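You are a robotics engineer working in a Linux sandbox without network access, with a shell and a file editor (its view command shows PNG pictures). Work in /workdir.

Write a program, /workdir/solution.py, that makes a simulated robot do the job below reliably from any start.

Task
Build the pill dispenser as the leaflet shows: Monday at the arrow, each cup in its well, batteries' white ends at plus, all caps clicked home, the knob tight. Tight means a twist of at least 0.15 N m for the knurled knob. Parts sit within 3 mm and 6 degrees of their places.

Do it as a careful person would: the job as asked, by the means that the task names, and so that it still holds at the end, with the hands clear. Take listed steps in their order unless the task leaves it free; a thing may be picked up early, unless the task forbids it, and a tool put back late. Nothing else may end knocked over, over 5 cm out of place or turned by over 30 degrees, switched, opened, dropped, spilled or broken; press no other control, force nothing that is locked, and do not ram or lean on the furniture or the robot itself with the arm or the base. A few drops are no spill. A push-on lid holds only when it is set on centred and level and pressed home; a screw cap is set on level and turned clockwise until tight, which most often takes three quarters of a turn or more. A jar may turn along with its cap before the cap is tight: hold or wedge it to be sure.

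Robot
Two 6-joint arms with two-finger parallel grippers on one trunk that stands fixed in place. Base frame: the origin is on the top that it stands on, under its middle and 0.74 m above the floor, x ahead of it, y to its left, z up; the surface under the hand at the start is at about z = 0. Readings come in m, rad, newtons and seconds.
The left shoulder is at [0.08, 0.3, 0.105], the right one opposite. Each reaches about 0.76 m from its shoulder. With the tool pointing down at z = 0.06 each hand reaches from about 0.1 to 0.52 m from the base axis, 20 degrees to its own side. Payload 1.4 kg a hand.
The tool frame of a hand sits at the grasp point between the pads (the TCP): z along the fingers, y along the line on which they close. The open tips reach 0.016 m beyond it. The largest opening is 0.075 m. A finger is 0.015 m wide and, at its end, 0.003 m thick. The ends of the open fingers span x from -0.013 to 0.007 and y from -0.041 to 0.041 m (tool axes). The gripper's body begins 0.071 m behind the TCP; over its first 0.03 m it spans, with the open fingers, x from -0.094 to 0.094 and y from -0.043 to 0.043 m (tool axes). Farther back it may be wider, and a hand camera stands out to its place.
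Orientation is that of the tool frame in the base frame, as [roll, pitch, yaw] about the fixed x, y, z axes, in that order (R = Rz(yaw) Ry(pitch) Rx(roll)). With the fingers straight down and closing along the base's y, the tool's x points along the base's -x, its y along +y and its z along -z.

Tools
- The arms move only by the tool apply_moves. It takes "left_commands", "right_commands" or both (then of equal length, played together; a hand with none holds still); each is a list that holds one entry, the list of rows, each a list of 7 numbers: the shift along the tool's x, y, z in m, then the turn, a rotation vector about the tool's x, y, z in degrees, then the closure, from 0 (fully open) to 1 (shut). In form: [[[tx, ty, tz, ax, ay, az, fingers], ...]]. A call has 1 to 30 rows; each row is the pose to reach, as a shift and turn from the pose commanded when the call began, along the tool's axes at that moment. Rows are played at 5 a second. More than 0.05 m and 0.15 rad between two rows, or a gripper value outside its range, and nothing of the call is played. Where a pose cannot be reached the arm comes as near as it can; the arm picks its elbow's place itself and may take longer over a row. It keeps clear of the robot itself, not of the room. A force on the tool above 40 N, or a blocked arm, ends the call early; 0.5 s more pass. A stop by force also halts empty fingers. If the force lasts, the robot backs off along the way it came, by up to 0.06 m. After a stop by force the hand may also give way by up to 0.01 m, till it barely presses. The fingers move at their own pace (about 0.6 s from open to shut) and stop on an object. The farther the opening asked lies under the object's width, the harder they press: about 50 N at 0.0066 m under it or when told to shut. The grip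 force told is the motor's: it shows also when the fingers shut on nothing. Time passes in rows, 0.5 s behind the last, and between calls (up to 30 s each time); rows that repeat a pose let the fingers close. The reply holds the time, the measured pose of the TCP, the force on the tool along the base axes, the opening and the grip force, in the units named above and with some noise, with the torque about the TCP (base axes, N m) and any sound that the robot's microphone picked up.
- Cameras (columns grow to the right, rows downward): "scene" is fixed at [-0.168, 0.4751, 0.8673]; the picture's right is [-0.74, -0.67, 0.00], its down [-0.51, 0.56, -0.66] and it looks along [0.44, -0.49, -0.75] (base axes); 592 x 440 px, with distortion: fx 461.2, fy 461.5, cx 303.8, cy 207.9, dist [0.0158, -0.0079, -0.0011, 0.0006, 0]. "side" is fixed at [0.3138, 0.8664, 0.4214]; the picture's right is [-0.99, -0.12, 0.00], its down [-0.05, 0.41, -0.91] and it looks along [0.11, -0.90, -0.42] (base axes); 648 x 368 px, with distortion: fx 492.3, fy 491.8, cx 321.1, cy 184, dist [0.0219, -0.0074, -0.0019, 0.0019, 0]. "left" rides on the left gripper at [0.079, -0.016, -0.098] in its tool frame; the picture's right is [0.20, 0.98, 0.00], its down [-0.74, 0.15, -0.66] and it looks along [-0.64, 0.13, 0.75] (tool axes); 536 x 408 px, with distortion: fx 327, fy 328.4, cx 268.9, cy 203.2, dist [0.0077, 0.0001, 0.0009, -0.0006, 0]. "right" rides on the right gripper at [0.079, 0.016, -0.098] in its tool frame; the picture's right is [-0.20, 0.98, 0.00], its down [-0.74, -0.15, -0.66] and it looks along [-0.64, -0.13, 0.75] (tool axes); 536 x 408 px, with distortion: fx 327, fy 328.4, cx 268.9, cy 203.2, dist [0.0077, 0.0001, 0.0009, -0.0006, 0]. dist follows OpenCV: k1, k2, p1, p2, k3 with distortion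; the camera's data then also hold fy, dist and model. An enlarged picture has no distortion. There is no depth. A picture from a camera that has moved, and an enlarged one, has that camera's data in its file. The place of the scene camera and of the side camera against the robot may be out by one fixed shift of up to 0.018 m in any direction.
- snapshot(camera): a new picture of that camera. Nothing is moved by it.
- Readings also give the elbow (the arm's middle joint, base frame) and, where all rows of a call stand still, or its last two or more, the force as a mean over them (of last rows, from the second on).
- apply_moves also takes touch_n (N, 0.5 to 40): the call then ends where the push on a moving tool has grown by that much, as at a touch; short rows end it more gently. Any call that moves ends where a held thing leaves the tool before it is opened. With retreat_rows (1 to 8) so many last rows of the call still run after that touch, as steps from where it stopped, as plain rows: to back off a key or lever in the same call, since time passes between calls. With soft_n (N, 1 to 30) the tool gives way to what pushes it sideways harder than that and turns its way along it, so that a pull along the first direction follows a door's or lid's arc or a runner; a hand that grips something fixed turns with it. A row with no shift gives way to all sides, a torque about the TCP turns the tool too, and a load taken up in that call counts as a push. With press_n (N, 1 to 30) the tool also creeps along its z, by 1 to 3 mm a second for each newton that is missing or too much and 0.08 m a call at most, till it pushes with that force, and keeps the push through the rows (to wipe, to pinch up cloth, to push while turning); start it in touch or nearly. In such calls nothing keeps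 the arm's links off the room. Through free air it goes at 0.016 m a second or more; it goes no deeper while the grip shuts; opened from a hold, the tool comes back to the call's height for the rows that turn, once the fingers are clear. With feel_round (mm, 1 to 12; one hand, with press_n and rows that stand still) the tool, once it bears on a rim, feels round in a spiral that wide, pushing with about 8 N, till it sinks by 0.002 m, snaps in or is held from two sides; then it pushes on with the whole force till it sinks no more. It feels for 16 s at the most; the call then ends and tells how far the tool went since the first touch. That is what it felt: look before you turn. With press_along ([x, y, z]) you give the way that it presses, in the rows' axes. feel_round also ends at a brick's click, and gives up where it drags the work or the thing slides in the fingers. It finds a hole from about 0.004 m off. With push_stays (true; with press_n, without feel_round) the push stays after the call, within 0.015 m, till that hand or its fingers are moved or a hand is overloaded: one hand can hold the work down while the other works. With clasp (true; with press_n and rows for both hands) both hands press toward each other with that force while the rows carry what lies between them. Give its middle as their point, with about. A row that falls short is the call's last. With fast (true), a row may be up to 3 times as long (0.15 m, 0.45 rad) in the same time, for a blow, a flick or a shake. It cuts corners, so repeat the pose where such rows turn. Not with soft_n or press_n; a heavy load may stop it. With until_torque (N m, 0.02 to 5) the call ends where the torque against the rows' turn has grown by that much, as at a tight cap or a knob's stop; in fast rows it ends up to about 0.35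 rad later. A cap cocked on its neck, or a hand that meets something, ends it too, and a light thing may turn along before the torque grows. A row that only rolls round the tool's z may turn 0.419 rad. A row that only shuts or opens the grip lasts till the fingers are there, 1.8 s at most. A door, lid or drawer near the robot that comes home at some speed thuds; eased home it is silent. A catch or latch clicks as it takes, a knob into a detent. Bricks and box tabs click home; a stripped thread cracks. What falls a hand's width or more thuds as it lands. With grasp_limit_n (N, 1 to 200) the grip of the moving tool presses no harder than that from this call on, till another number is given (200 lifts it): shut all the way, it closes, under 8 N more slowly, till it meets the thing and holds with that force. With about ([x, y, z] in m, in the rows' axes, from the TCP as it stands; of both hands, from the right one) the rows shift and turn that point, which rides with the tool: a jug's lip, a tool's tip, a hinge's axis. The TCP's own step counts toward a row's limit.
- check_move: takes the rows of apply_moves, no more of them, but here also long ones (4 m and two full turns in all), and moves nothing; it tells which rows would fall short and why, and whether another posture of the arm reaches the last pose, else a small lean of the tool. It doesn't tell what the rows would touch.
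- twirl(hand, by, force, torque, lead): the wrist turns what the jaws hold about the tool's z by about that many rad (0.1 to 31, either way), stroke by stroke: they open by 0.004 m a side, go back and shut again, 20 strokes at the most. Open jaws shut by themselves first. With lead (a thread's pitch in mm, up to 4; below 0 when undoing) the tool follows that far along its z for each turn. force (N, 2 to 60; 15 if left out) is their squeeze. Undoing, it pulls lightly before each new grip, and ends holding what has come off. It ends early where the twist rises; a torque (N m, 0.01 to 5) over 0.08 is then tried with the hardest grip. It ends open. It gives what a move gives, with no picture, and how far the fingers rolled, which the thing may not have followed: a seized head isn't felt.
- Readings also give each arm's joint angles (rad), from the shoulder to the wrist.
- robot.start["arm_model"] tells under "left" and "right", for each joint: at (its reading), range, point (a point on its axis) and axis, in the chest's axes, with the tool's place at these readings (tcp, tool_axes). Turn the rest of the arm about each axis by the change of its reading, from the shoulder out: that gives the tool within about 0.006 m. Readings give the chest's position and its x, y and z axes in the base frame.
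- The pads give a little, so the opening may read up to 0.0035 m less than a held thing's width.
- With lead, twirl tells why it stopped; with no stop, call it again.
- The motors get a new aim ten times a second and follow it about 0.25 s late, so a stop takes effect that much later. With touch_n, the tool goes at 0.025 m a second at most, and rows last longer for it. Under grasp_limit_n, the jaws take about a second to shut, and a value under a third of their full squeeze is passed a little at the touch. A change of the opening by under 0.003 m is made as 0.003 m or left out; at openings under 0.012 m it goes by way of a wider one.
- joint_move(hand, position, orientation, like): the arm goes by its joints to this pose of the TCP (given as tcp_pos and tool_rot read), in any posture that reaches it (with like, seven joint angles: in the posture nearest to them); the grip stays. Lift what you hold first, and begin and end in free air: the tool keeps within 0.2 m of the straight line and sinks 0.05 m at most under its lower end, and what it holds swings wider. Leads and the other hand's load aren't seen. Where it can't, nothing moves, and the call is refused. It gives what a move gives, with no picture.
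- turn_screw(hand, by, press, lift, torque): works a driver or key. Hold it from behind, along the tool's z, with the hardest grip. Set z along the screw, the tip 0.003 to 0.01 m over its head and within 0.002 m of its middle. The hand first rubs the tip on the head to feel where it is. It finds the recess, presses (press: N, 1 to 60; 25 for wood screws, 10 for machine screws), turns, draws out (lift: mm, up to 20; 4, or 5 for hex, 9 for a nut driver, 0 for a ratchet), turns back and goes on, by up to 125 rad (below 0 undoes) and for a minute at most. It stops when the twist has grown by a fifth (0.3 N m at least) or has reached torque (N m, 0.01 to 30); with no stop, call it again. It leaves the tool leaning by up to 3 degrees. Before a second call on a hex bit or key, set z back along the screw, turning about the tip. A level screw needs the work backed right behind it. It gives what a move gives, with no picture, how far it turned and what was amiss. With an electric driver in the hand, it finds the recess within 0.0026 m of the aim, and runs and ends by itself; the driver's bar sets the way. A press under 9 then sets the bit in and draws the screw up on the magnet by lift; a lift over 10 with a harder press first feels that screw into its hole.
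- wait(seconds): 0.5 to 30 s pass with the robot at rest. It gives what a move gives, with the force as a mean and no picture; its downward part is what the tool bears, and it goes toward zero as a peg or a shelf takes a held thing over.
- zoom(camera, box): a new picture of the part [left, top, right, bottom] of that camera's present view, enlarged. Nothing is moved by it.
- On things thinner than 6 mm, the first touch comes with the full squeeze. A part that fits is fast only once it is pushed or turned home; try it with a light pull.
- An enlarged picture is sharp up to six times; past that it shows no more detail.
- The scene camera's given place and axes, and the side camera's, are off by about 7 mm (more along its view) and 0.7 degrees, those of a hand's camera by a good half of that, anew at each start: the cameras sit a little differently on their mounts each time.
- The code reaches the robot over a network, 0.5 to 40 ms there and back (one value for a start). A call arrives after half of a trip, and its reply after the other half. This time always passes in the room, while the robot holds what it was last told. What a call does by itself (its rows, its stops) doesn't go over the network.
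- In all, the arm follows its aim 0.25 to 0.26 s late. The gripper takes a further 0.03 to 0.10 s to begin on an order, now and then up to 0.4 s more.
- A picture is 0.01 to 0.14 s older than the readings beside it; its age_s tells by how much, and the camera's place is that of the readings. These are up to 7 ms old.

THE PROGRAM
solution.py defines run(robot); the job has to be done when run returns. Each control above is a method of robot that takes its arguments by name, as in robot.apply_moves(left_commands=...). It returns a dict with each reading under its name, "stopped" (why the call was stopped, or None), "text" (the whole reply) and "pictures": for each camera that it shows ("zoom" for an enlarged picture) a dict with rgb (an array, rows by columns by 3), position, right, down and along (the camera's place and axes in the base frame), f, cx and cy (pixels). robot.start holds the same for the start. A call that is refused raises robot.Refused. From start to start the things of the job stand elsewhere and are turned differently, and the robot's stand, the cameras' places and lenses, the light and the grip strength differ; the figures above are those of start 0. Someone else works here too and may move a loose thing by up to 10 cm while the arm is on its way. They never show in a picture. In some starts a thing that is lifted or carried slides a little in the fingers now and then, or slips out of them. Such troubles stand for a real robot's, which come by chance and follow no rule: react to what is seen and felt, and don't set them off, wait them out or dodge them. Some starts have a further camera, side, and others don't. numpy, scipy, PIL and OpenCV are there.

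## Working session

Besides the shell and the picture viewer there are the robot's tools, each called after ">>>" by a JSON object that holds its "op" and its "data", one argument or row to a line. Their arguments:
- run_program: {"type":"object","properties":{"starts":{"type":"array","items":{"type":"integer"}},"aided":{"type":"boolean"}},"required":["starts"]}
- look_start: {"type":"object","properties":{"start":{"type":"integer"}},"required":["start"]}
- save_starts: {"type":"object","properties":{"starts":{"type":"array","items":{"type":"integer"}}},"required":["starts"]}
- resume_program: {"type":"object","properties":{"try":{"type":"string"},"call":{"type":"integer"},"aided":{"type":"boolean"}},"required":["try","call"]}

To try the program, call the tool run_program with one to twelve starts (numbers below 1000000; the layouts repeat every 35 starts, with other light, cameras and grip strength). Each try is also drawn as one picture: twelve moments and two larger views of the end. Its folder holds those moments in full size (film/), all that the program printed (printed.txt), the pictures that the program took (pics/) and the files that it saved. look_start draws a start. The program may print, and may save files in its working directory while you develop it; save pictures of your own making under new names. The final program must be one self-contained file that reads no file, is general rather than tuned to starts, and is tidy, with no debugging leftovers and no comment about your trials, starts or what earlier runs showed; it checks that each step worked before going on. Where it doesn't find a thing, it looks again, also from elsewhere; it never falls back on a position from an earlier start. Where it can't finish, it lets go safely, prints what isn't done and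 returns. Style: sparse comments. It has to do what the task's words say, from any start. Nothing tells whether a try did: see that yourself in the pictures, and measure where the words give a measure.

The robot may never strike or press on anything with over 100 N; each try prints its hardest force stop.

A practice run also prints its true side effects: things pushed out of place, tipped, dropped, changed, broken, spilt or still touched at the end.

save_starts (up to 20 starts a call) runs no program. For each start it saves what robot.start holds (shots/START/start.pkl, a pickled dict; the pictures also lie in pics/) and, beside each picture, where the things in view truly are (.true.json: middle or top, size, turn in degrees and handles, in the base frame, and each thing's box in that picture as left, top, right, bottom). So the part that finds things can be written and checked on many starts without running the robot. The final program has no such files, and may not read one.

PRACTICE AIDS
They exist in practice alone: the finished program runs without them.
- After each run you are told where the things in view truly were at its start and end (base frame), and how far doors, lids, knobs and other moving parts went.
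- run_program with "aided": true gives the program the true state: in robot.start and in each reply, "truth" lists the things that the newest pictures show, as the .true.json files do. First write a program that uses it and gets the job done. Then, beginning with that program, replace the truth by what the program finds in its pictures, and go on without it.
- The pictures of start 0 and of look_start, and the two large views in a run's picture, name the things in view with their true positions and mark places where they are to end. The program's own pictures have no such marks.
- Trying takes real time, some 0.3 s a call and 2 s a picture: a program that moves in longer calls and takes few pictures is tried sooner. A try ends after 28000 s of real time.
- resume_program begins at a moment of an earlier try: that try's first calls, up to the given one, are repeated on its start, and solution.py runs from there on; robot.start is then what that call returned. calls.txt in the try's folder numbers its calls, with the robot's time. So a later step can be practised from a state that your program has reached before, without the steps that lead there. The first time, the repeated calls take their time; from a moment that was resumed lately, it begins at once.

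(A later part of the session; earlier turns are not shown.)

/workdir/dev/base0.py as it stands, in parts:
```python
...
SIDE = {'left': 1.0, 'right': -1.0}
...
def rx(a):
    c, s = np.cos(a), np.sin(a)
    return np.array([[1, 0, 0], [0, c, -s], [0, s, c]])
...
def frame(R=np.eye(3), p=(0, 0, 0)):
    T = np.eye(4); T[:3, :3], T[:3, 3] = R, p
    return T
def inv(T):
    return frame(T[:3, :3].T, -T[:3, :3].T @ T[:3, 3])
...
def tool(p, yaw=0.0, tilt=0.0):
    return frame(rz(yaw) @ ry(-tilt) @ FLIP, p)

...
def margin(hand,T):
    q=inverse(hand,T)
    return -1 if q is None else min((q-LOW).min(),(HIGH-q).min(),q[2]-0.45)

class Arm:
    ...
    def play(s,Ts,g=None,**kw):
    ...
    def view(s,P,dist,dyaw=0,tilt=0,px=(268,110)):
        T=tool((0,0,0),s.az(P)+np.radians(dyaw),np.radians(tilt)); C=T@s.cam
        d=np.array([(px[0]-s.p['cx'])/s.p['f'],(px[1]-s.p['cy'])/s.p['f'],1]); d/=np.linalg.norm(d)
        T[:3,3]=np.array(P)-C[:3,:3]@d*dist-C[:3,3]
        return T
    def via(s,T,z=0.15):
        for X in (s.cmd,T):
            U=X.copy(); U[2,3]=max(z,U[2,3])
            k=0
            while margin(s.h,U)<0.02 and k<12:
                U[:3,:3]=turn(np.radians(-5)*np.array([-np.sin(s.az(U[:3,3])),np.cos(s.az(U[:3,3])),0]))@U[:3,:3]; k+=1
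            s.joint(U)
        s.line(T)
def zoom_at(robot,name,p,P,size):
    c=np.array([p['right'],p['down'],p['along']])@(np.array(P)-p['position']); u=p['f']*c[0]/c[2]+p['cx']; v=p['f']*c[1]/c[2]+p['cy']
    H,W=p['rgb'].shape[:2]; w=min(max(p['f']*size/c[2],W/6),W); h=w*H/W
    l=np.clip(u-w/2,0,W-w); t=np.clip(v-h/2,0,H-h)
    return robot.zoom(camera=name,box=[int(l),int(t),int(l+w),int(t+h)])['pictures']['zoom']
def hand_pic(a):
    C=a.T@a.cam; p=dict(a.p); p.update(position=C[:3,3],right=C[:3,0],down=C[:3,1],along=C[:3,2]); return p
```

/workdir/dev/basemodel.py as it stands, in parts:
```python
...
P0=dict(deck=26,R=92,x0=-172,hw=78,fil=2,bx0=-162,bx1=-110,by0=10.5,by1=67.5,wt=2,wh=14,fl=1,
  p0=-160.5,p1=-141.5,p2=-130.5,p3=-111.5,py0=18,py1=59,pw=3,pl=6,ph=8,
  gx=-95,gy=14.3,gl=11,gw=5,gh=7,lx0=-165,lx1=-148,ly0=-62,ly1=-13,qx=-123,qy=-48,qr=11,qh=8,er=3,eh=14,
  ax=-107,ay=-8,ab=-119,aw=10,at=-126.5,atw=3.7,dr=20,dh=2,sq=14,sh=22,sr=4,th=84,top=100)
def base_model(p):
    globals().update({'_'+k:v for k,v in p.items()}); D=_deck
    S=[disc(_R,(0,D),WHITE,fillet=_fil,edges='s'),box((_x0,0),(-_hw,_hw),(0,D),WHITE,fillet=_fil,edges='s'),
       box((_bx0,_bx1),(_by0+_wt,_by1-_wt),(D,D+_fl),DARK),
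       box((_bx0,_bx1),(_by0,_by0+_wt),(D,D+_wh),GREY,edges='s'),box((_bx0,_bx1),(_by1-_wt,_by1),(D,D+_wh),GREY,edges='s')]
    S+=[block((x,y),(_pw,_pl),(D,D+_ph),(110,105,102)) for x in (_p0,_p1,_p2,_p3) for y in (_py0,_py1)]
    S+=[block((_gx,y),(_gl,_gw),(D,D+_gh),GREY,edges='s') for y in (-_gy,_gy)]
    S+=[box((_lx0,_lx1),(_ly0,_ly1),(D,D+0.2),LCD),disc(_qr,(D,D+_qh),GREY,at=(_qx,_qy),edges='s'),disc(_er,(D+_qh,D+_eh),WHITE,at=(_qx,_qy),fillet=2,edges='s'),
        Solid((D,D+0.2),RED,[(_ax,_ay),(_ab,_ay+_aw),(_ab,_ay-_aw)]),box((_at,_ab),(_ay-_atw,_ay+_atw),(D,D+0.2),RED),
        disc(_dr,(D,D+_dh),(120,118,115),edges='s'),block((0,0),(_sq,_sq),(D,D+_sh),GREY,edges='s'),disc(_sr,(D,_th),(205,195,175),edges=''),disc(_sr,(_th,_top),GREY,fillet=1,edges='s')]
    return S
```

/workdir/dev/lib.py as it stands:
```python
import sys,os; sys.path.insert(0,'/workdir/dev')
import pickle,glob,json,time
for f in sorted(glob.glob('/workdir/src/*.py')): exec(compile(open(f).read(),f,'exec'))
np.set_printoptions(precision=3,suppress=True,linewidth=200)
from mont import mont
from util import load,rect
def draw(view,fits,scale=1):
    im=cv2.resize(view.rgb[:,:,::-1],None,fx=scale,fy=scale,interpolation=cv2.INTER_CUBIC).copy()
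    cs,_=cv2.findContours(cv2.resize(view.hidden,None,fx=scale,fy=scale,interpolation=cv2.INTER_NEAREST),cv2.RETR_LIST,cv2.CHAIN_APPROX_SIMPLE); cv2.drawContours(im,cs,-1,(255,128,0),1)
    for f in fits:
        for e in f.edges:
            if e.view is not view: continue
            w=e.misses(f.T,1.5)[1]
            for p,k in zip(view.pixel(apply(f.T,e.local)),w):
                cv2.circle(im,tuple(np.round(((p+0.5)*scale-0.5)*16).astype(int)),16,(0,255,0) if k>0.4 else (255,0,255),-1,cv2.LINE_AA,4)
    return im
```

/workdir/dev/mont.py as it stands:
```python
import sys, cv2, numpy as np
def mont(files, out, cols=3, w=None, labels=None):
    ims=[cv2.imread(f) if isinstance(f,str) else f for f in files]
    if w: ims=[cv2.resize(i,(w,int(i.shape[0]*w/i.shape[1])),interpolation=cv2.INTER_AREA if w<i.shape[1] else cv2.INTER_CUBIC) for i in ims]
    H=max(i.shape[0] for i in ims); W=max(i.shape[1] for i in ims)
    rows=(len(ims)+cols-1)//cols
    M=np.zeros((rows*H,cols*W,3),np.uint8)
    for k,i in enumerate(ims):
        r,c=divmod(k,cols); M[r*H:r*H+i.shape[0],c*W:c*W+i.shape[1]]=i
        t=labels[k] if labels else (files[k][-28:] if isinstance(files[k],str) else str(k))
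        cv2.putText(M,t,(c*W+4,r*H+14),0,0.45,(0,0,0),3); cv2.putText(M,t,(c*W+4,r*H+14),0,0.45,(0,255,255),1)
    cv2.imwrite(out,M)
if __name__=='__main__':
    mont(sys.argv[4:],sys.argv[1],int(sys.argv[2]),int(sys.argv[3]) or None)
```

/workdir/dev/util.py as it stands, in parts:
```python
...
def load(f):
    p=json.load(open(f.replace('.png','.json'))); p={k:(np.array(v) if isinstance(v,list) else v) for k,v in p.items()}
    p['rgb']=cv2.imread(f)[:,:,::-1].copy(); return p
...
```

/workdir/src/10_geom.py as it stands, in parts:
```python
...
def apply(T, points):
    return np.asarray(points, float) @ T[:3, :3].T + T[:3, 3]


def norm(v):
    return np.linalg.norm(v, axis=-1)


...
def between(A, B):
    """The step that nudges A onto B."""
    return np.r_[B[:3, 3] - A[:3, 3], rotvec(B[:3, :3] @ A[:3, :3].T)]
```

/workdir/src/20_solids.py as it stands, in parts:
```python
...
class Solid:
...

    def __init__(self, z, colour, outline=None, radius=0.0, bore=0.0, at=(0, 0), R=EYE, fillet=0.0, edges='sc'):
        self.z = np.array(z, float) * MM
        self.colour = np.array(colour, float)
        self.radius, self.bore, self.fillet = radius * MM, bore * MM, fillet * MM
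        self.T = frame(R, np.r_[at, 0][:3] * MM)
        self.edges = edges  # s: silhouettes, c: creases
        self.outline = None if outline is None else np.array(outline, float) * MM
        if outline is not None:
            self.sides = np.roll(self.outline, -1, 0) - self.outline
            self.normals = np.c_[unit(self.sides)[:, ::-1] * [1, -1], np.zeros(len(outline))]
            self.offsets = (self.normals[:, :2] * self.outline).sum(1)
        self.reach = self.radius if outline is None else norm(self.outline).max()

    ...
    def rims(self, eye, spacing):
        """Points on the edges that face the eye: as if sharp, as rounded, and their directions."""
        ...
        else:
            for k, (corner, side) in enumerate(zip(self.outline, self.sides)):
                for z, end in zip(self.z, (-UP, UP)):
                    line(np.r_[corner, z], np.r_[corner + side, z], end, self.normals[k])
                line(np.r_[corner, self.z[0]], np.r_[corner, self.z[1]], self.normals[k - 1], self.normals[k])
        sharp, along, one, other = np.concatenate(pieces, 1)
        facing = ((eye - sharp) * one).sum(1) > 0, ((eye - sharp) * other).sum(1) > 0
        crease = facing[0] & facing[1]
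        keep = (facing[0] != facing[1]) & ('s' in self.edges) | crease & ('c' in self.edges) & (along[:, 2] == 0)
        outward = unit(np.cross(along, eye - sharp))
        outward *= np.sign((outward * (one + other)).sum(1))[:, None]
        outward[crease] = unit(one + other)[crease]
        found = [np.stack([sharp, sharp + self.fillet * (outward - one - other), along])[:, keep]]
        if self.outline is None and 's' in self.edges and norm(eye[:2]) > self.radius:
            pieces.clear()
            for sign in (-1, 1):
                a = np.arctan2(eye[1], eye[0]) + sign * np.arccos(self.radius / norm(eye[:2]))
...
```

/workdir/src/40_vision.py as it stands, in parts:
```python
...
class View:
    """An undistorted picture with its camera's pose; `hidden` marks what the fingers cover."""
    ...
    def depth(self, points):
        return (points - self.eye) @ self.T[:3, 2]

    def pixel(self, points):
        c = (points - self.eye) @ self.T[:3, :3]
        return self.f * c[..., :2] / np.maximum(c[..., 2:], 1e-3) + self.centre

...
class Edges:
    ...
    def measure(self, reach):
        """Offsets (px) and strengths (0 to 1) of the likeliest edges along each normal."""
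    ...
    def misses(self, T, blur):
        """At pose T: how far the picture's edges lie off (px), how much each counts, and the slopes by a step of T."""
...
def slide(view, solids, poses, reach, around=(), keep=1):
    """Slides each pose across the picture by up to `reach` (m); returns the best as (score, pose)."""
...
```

View /workdir/v/m1.png

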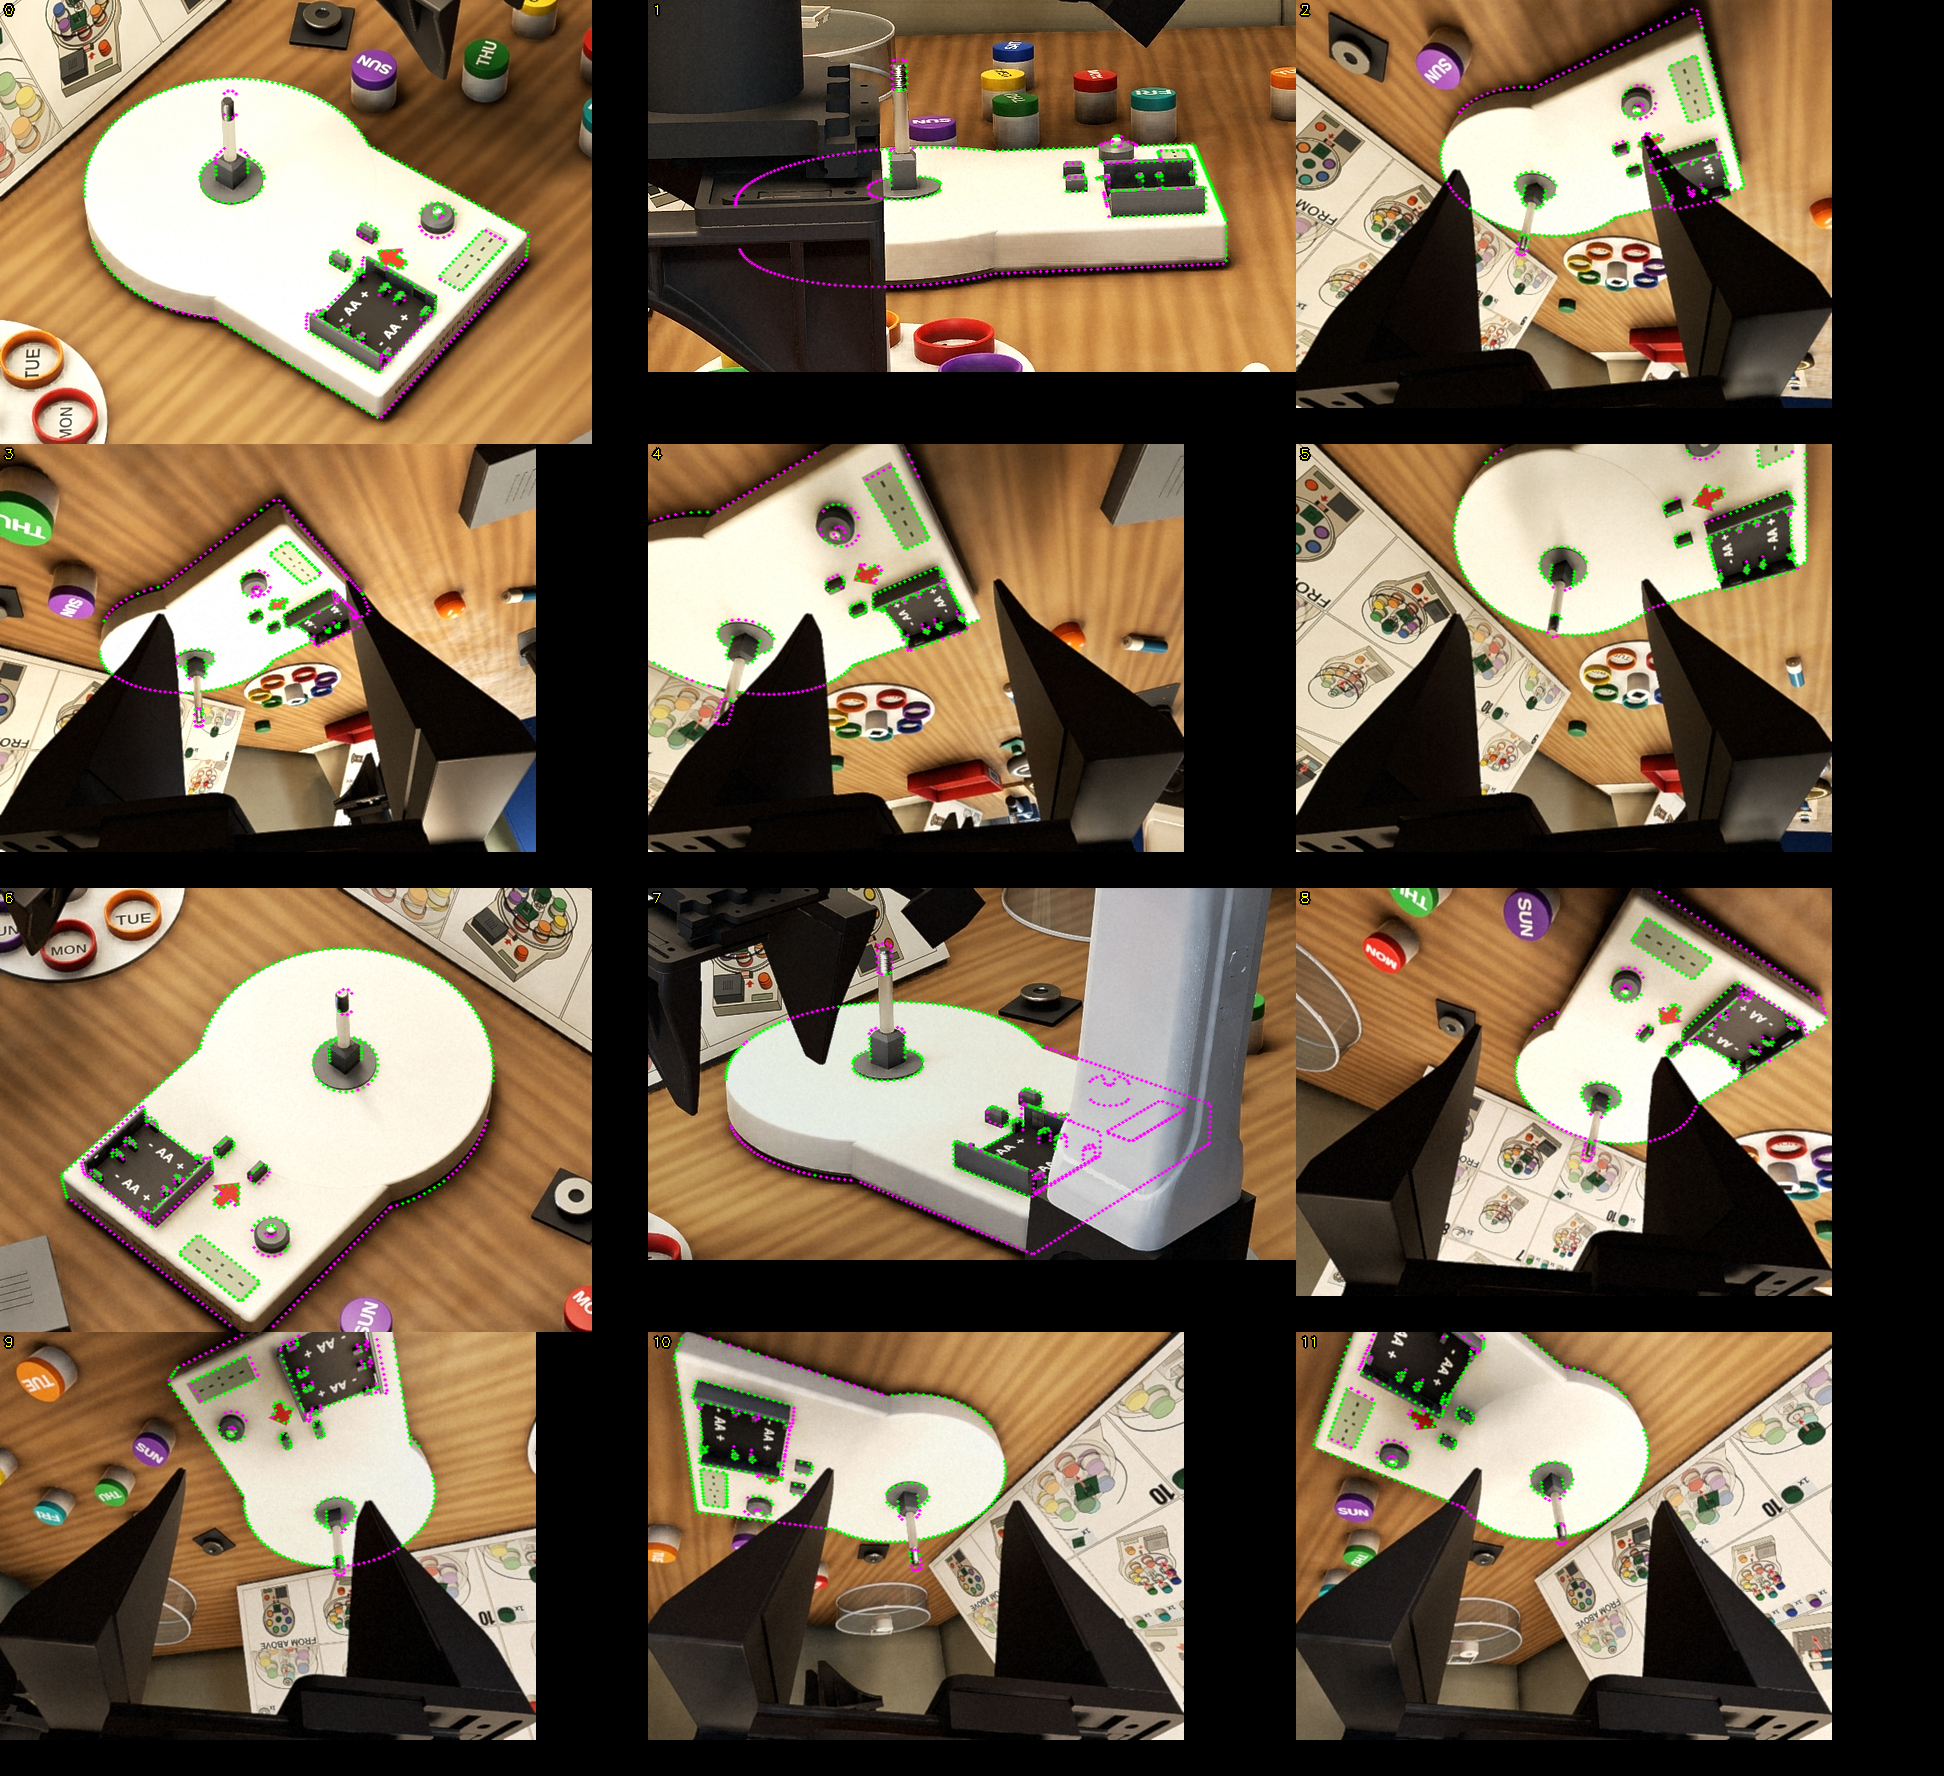

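```bash
cd /workdir; cat > dev/e3.py <<'E'
def run(robot):
    L,R=Arm(robot,'left'),Arm(robot,'right')
    tr=robot.start['truth']
    b=tr[0]['centre']
    log=[]; t0=time.time()
    rng=np.random.default_rng(2)
    things=[t for t in tr if t['name'] not in('dispenser base',) and t['name'].split()[0] not in ('monday','tuesday','friday','sunday','wednesday')]
    if not any('knob' in t['name'] for t in tr): 
        pass
    todo=WANT
    for t in things:
        if not any(w in t['name'] for w in todo): continue
        P=np.array(t['centre']); a,o=(L,R) if P[1]>0 else (R,L)
        if abs(P[1])<0.2: o.via(tool([0.3,0.33*SIDE[o.h],0.13],0,0.1)) if abs(o.T[1,3])<0.29 else 0
        big=t['size'][0]>0.1; n=0; tries=0
        while n<(8 if big else 5) and tries<3000:
            tries+=1
            T=a.view(P,rng.uniform(0.2,0.32) if big else rng.uniform(0.15,0.2),rng.uniform(-110,110),rng.uniform(-35,35),px=(268,100))
            T=T@frame(rx(rng.uniform(-0.3,0.3)))
            if margin(a.h,T)<0.05 or T[2,3]<(0.1 if big else 0.065) or T[0,3]>0.47 or T[0,3]<0.12: continue
            if T[2,3]<0.14 and np.linalg.norm(T[:2,3]-b[:2])<0.17: continue
            w=T[:3,3]-T[:3,:3]@[0.044,0,0.1]
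            if w[0]>0.43 or abs(w[1])<0.1 and w[0]<0.2 or w[1]<b[1]-0.4: continue
            a.via(T,0.14); n+=1
            pics=[robot.zoom(camera=a.h,box=[0,0,536,408])['pictures']['zoom']] if big else []
            pics.append(zoom_at(robot,a.h,hand_pic(a),P+[0,0,0.015*big],0.13 if big else 0.11))
            log.append(dict(h=a.h,T=a.T,q=a.q,cmd=a.cmd,F=a.F,pics=pics,thing=t))
        print(t['name'],n)
    L.via(tool([0.15,0.5,0.13],0.9,0.1)); R.via(tool([0.25,-0.3,0.13],0,0.1))
    fixed=[]
    for cam in ('scene','side'):
        for t in things:
            if any(w in t['name'] for w in todo): fixed.append((t,zoom_at(robot,cam,robot.start['pictures'][cam],t['centre'],t['size'][0]*1.6)))
    grip=[]
    for yaw in (0,-1.57,1.57):
        L.via(tool([0.33,0.3,0.13],yaw,0.0))
        for g in (0,0.7):
            L.play([L.cmd]*3,g)
            grip.append((L.T,L.gap,[zoom_at(robot,cam,robot.start['pictures'][cam],L.T[:3,3]+[0,0,0.05],0.36) for cam in ('side','scene')]))
    pickle.dump(dict(log=log,fixed=fixed,grip=grip),open('log.pkl','wb'))
WANT=['wheel','cover','battery','lens','lid','knob','thursday','saturday']
E
cat dev/base0.py dev/e3.py > solution.py
```

```text
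(no output)
```

>>> {"op": "run_program", "data": {
  "starts": [19,17],
  "aided": true
}}

```text
start 19: the program ran to its end; ended at 270 s after 297 calls; force stops 0; side effects: none; picture: runs/007_start19/film.png
truly, at the start (base frame, m): dispenser base middle [0.36, 0.12, 0.05], turned -90.0 degrees; monday dose cup middle [0.278, -0.134, 0.016], turned -79.0 degrees; tuesday dose cup middle [0.067, 0.07, 0.016], turned -122.0 degrees; wednesday dose cup middle [0.096, -0.111, 0.016], turned -102.0 degrees; thursday dose cup middle [0.38, -0.071, 0.016], turned -130.0 degrees; friday dose cup middle [0.155, -0.113, 0.016], turned 38.0 degrees; saturday dose cup middle [0.181, -0.195, 0.016], turned -146.0 degrees; sunday dose cup middle [0.307, -0.066, 0.016], turned 115.0 degrees; cup wheel middle [0.395, 0.371, 0.015], turned -61.0 degrees; dispenser cover middle [0.551, -0.246, 0.029], turned 144.0 degrees; dispenser battery middle [0.24, -0.021, 0.007], turned -124.0 degrees; dispenser battery middle [0.14, 0.112, 0.007], turned 134.0 degrees; battery hatch middle [0.184, 0.475, 0.011], turned -78.0 degrees; alarm lens middle [0.248, 0.302, 0.012], turned 108.0 degrees; window lid middle [0.328, 0.594, 0.012], turned 32.0 degrees; knurled knob middle [0.398, 0.556, 0.01], turned 15.0 degrees
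truly, at the end (base frame, m): dispenser base middle [0.36, 0.12, 0.05], turned -90.0 degrees; monday dose cup middle [0.278, -0.134, 0.016], turned -79.0 degrees; tuesday dose cup middle [0.067, 0.07, 0.016], turned -122.0 degrees; wednesday dose cup middle [0.096, -0.111, 0.016], turned -102.0 degrees; thursday dose cup middle [0.38, -0.071, 0.016], turned -130.0 degrees; friday dose cup middle [0.155, -0.113, 0.016], turned 38.0 degrees; saturday dose cup middle [0.181, -0.195, 0.016], turned -146.0 degrees; sunday dose cup middle [0.307, -0.066, 0.016], turned 115.0 degrees; cup wheel middle [0.395, 0.371, 0.015], turned -61.0 degrees; dispenser cover middle [0.551, -0.246, 0.029], turned 144.0 degrees; cover washer middle [0.472, -0.063, 0.013], turned -71.0 degrees; dispenser battery middle [0.24, -0.021, 0.007], turned -124.0 degrees; dispenser battery middle [0.14, 0.112, 0.007], turned 134.0 degrees; battery hatch middle [0.184, 0.475, 0.011], turned -78.0 degrees; alarm lens middle [0.248, 0.302, 0.012], turned 108.0 degrees; window lid middle [0.328, 0.594, 0.012], turned 32.0 degrees
thursday dose cup 5
   # 28.6 ["right hand out of reach, approached as far as the arm can: row 2 (row 2: the arm would meet the robot's body; short by 0.013 m and 0.0 rad)"]
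   # 31.1 ["right hand out of reach, approached as far as the arm can: row 2 (row 2: the arm would meet the robot's body; short by 0.013 m and 0.0 rad)"]
   # 39.4 ['the right forearm leant on something, up to 15 N']
   # 40.3 ['the right forearm leant on something, up to 10 N']
saturday dose cup 5
   # 43.2 ['the right upper arm leant on something, up to 6 N']
   # 44.7 ['the right upper arm leant on something, up to 5 N']
   # 47.8 ['the right upper arm leant on something, up to 7 N']
   # 48.6 ['the right upper arm leant on something, up to 5 N']
   # 49.3 ['the right upper arm leant on something, up to 5 N']
   # 50.6 ['the right upper arm leant on something, up to 8 N']
   # 51.3 ['the right upper arm leant on something, up to 4 N']
   # 52.1 ['the right upper arm leant on something, up to 5 N']
   # 55.6 ['the right upper arm leant on something, up to 6 N']
   # 56.4 ['the right upper arm leant on something, up to 6 N']
   # 57.1 ['the right upper arm leant on something, up to 6 N']
   # 58.3 ['the right upper arm leant on something, up to 8 N']
   # 59.0 ['the right upper arm leant on something, up to 5 N']
   # 59.8 ['the right upper arm leant on something, up to 5 N']
   # 62.4 ['the right upper arm leant on something, up to 7 N']
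   # 63.9 ['the right upper arm leant on something, up to 4 N']
   # 66.8 ['the right upper arm leant on something, up to 8 N']
   # 67.5 ['the right upper arm leant on something, up to 4 N']
   # 68.3 ['the right upper arm leant on something, up to 4 N']
   # 71.2 ['the right upper arm leant on something, up to 6 N']
   # 72.1 ['the right upper arm leant on something, up to 4 N']
cup wheel 8
   # 72.9 ['the right forearm leant on something, up to 7 N']
   # 76.9 ['the right forearm leant on something, up to 6 N']
dispenser cover 8
dispenser battery 5
   # 145.2 ["left hand out of reach, approached as far as the arm can: row 1 (row 1: the arm would meet the robot's body; short by 0.005 m and 0.0 rad)"]
dispenser battery 5
battery hatch 5
alarm lens 5
window lid 5
knurled knob 5

start 17: the program ran to its end; ended at 298 s after 299 calls; force stops 0; side effects: none; picture: runs/007_start17/film.png
truly, at the start (base frame, m): dispenser base middle [0.36, -0.18, 0.05], turned -90.0 degrees; monday dose cup middle [0.259, -0.448, 0.016], turned -91.0 degrees; tuesday dose cup middle [0.142, -0.257, 0.016], turned 107.0 degrees; wednesday dose cup middle [0.161, -0.46, 0.016], turned 157.0 degrees; thursday dose cup middle [0.395, -0.311, 0.016], turned 71.0 degrees; friday dose cup middle [0.132, -0.351, 0.016], turned -136.0 degrees; saturday dose cup middle [0.308, -0.511, 0.016], turned -139.0 degrees; sunday dose cup middle [0.288, -0.362, 0.016], turned -83.0 degrees; cup wheel middle [0.415, 0.045, 0.015], turned -50.0 degrees; dispenser cover middle [0.493, -0.541, 0.029], turned -98.0 degrees; cover washer middle [0.444, -0.383, 0.013], turned -54.0 degrees; dispenser battery middle [0.178, -0.158, 0.007], turned 19.0 degrees; dispenser battery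 middle [0.279, 0.015, 0.007], turned -74.0 degrees; battery hatch middle [0.162, 0.166, 0.011], turned 98.0 degrees; alarm lens middle [0.322, 0.232, 0.012], turned 86.0 degrees; window lid middle [0.194, 0.005, 0.012], turned -49.0 degrees
truly, at the end (base frame, m): dispenser base middle [0.375, -0.134, 0.05], turned -88.0 degrees; monday dose cup middle [0.259, -0.448, 0.016], turned -91.0 degrees; tuesday dose cup middle [0.142, -0.257, 0.016], turned 107.0 degrees; wednesday dose cup middle [0.161, -0.46, 0.016], turned 157.0 degrees; thursday dose cup middle [0.395, -0.311, 0.016], turned 71.0 degrees; friday dose cup middle [0.132, -0.351, 0.016], turned -136.0 degrees; saturday dose cup middle [0.308, -0.511, 0.016], turned -139.0 degrees; sunday dose cup middle [0.288, -0.362, 0.016], turned -83.0 degrees; cup wheel middle [0.415, 0.045, 0.015], turned -50.0 degrees; dispenser cover middle [0.493, -0.541, 0.029], turned -98.0 degrees; cover washer middle [0.444, -0.383, 0.013], turned -54.0 degrees; dispenser battery middle [0.178, -0.158, 0.007], turned 19.0 degrees; dispenser battery middle [0.279, 0.015, 0.007], turned -74.0 degrees; battery hatch middle [0.162, 0.166, 0.011], turned 98.0 degrees; alarm lens middle [0.322, 0.232, 0.012], turned 86.0 degrees; window lid middle [0.194, 0.005, 0.012], turned -49.0 degrees
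thursday dose cup 5
saturday dose cup 5
cup wheel 8
dispenser cover 8
cover washer 5
dispenser battery 5
dispenser battery 5
battery hatch 5
alarm lens 5
window lid 5
```

```bash
cd /workdir; cat > dev/t.py <<'E'
exec(open('dev/lib.py').read())
D=pickle.load(open('runs/007_start19/log.pkl','rb'));E=pickle.load(open('runs/007_start17/log.pkl','rb'))
def ims(D,n,k): return [l['pics'][-1]['rgb'][:,:,::-1] for l in D['log'] if n in l['thing']['name']][:k]
mont(ims(D,'wheel',2)+ims(E,'wheel',1)+ims(D,'dispenser cover',2)+ims(E,'dispenser cover',3)+ims(D,'knob',2)+ims(D,'lens',1)+ims(D,'hatch',1),'v/m1.png',4,480)
mont([p[2][0]['rgb'][:,:,::-1] for p in E['grip']],'v/m2.png',2)
E
python3 dev/t.py
```

```text
(no output)
```

View /workdir/v/m1.png

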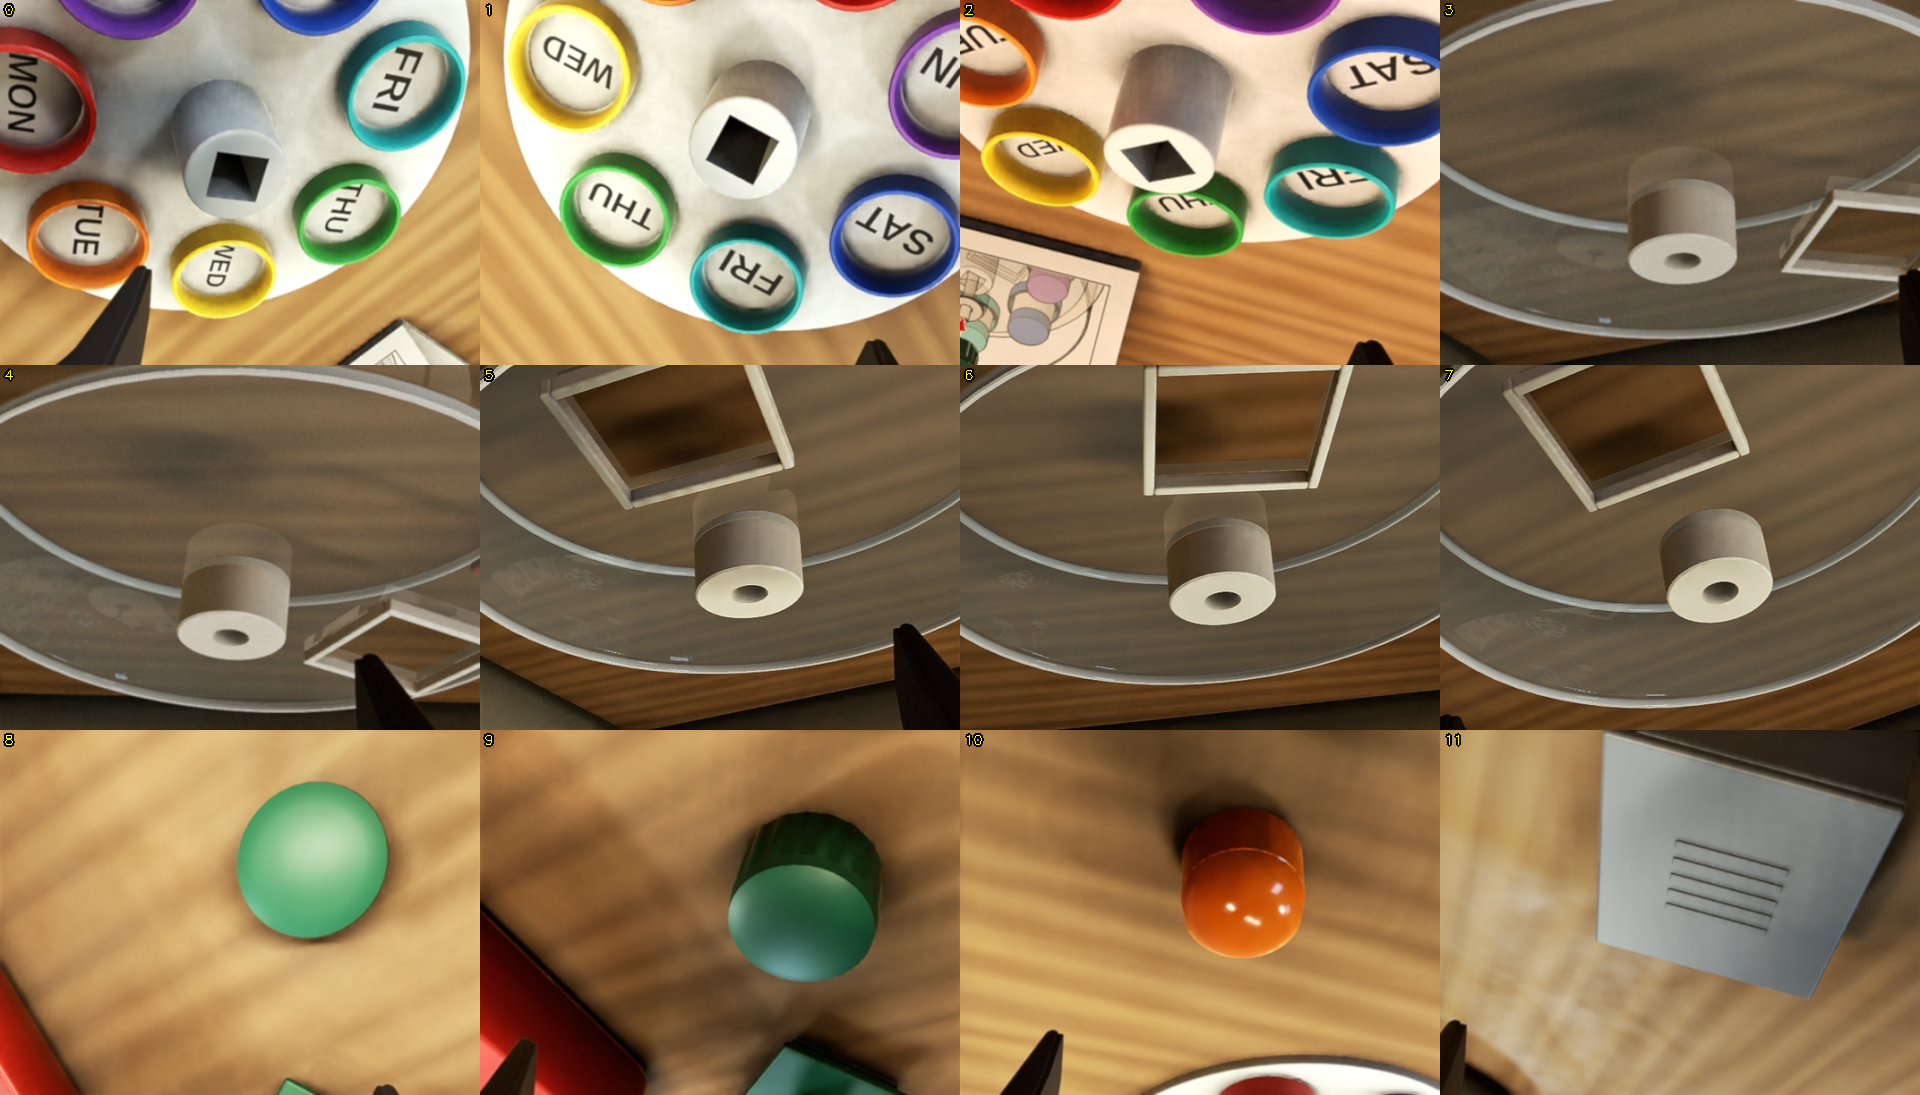

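View /workdir/v/m2.png

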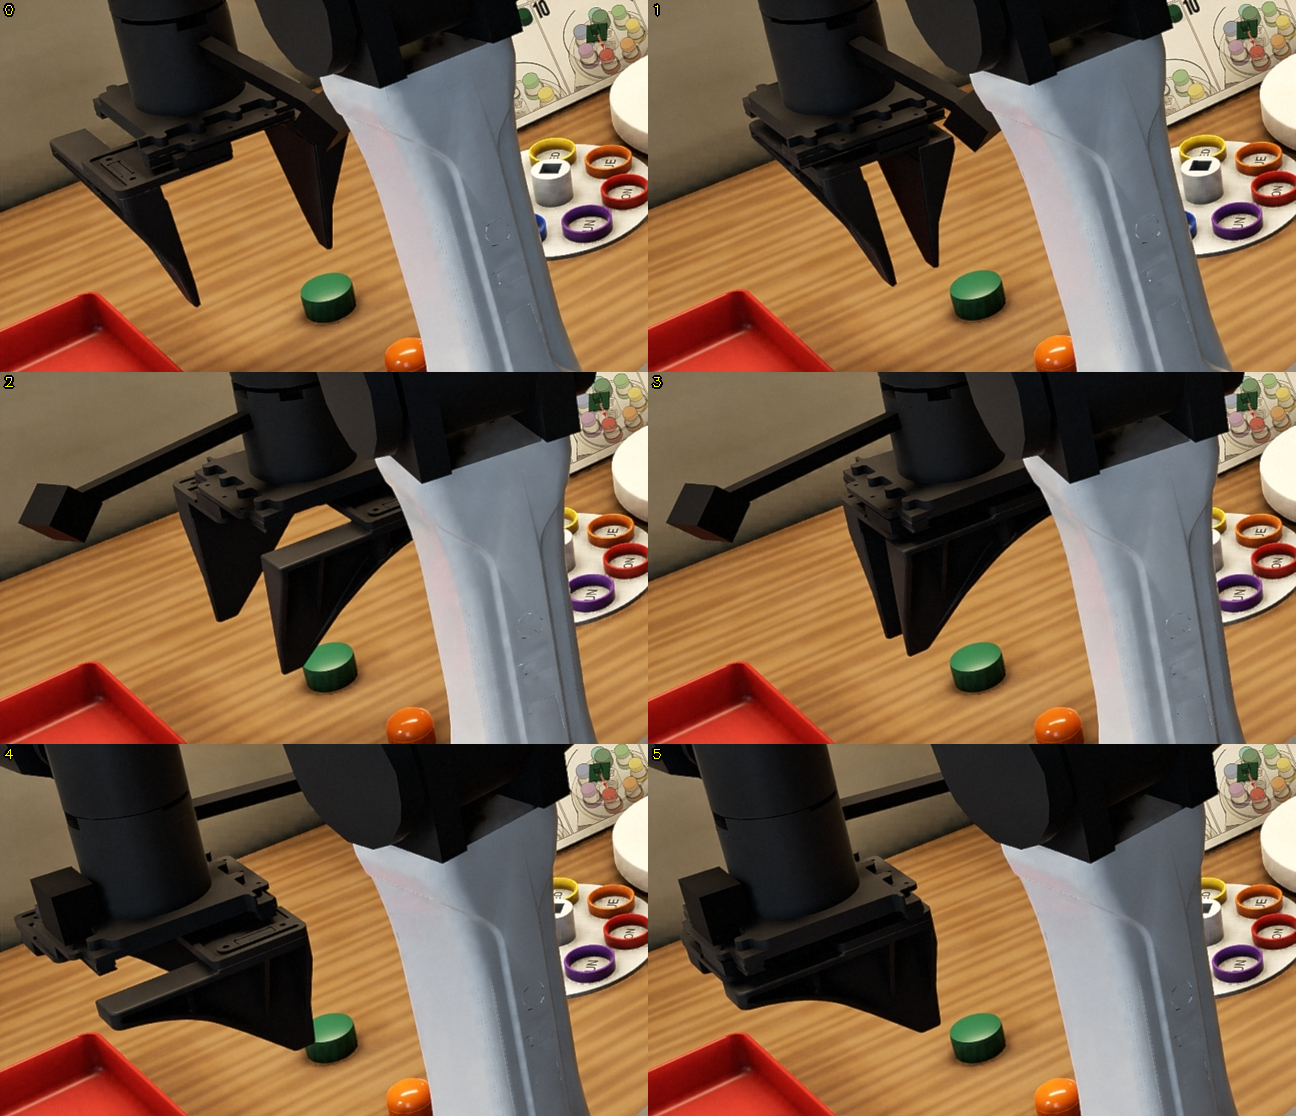

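```bash
cd /workdir; python3 - <<'E'
import re
s=open('src/20_solids.py').read()
s=s.replace("edges='sc'","edges='sfc'").replace("# s: silhouettes, c: creases","# which to look for: s silhouettes, f the foot's rim, c creases")
s=s.replace("""        keep = (facing[0] != facing[1]) & ('s' in self.edges) | crease""","""        wanted = np.where(one[:, 2] < 0, 'f' in self.edges, 's' in self.edges)
        keep = (facing[0] != facing[1]) & wanted | crease""")
open('src/20_solids.py','w').write(s)
s=open('dev/basemodel.py').read()
s=s.replace("edges='s')","edges='sf')").replace("fillet=_fil,edges='sf'","fillet=_fil,edges='s'")
open('dev/basemodel.py','w').write(s)
E
cat >> dev/lib.py <<'E'
FING=np.array([(x,y,z) for xs,ys,z in (((-9,5),(-0.5,4),17),((-30,11),(-0.5,12),-20),((-75,17),(-0.5,33),-62)) for x in xs for y in ys])*MM
def cover_fingers(view,hand,gap,pad=2.5*MM):
    for s in (-1,1):
        pts=(FING+[0,gap/2,0])*[1,s,1]
        for a,b in ((0,8),(4,12)):
            cv2.fillConvexPoly(view.hidden,cv2.convexHull(np.round(view.pixel(apply(hand,pts[a:b]))).astype(np.int32)),1)
    body=[(x*MM,y*MM,z*MM) for x in(-95,8) for y in(-70,70) for z in(-58,-75)]
    cv2.fillConvexPoly(view.hidden,cv2.convexHull(np.round(view.pixel(apply(hand,body))).astype(np.int32)),1)
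    k=int(pad*view.f/0.13)*2+1
    view.hidden=cv2.dilate(view.hidden,np.ones((k,k),np.uint8))
def dimfit(model,P,shots,free,prior=3.0,iters=4,spread=[.02]*3+[.06]*3,reach=6,verbose=True):
    """shots: dicts with views,guess,T"""
    P=dict(P); P0=dict(P)
    for it in range(iters):
        S=model(P); H=np.eye(len(free))/prior**2*1e-6*1e6; g=np.array([(P0[k]-P[k]) for k in free])/prior**2; sc=[]
        Sd=[model({**P,k:P[k]+1e-4}) for k in free]
        for sh in shots:
            sp=sh.get('spread',spread); ar=sh.get('around',())
            f=Fit(sh['views'],S,sh['guess'],sp,reach=reach,start=sh['T'],around=ar); sh['T']=f.T; sh['fit']=f; sc.append(f.score)
            if f.score<0.3: continue
            A=[];M=[];W=[]
            for e in f.edges:
                v=e.view; e.measure(5); miss,w,sl=e.misses(f.T,3.0 if it<iters-2 else 1.5)
                pts=apply(f.T,e.local); D=np.zeros((len(e),len(free)))
                for k in np.unique(e.owner):
                    so=S[k]; ST=f.T@so.T; dist=v.depth(ST[:3,3]+ST[:3,2]*so.z.mean()); spc=6*dist/v.f
                    r0=apply(ST,so.rims(apply(inv(ST),v.eye),spc)[1]); m=np.flatnonzero(e.owner==k)
                    near=np.argmin(((pts[m,None]-r0[None])**2).sum(2),1)
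                    for j,Sj in enumerate(Sd):
                        s2=Sj[k]
                        if np.array_equal(s2.T,so.T) and np.array_equal(s2.z,so.z) and s2.radius==so.radius and s2.bore==so.bore and s2.fillet==so.fillet and np.array_equal(s2.outline,so.outline): continue
                        ST2=f.T@s2.T; r1=apply(ST2,s2.rims(apply(inv(ST2),v.eye),spc)[1])
                        if len(r1)==len(r0): D[m,j]=((r1-r0)[near]*sl[m,:3]).sum(1)/1e-4
                A.append(np.c_[sl,D]);M.append(miss);W.append(w)
            A,M,W=map(np.concatenate,(A,M,W)); N=(A.T*W/5)@A; b=(A.T*W/5)@M
            pr=np.diag(np.asarray(sp,float)**-2); N[:6,:6]+=pr; b[:6]+=pr@between(f.T,sh['guess'])
            K=N[6:,:6]@np.linalg.inv(N[:6,:6]); H+=N[6:,6:]-K@N[:6,6:]; g+=b[6:]-K@b[:6]
        d=np.linalg.solve(H,g)
        for k,x in zip(free,d): P[k]+=x*(1.5 if it<iters-2 else 1)
        if verbose: print(it,'score %.3f min %.2f'%(np.mean(sc),np.min(sc)),'maxstep %.2f'%np.abs(d).max(),flush=True)
    sd=np.sqrt(np.diag(np.linalg.inv(H)))
    print(', '.join('%s=%.2f'%(k,P[k])+('(%.1f)'%s if s>0.15 else '') for k,s in zip(free,sd)))
    return P
E
cat > dev/t.py <<'E'
exec(open('dev/lib.py').read()); exec(open('dev/basemodel.py').read())
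S=base_model(P0); shots=[]
for run in (24,2,5,12):
  D=pickle.load(open(f'runs/006_start{run}/log.pkl','rb')); B=D['B']
  for ps,l in [(D['fixed'][:3],None),(D['fixed'][3:],None)]+[(l['pics'],l) for l in D['log'][::4]]:
    vs=[View(p) for p in ps]
    if l: [cover_fingers(v,l['T'],0.075) for v in vs]
    s,T=slide(vs[0],S,[B],0.04)[0]
    f=Fit(vs[:1],S,B,[.02]*3+[.06]*3,reach=12,start=T)
    shots.append(dict(views=vs,guess=B,T=f.T))
P=dimfit(base_model,P0,shots,[k for k in P0 if k not in('R','deck','sr')],iters=6)
pickle.dump(P,open('dev/Pbase.pkl','wb'))
mont([draw(sh['views'][1],[sh['fit']]) for sh in [shots[k] for k in (0,2,3,11,13,15)]],'v/m1.png',3)
E
time python3 dev/t.py
```

```text
0 score 0.572 min 0.39 maxstep 2.32
1 score 0.744 min 0.47 maxstep 0.77
2 score 0.795 min 0.50 maxstep 0.38
3 score 0.802 min 0.51 maxstep 0.17
4 score 0.802 min 0.51 maxstep 0.29
5 score 0.805 min 0.51 maxstep 0.14
x0=-170.97, hw=77.26, fil=3.33, bx0=-160.14, bx1=-110.48, by0=7.01, by1=64.38, wt=2.52, wh=14.44, fl=2.16, p0=-158.68, p1=-140.52, p2=-129.89, p3=-111.80, py0=17.00, py1=54.74, pw=2.77, pl=5.52, ph=9.10, gx=-94.56, gy=13.71, gl=11.66, gw=5.73, gh=7.05, lx0=-164.43, lx1=-147.71, ly0=-64.46, ly1=-14.94, qx=-121.28, qy=-49.64, qr=10.24, qh=6.08, er=2.66, eh=12.80, ax=-105.87, ay=-8.92, ab=-117.22, aw=10.60, at=-124.94, atw=3.67, dr=19.74, dh=1.34, sq=13.74, sh=19.09, th=82.96, top=96.63(0.2)
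real	1m10.362s
user	1m35.484s
sys	0m0.903s
```

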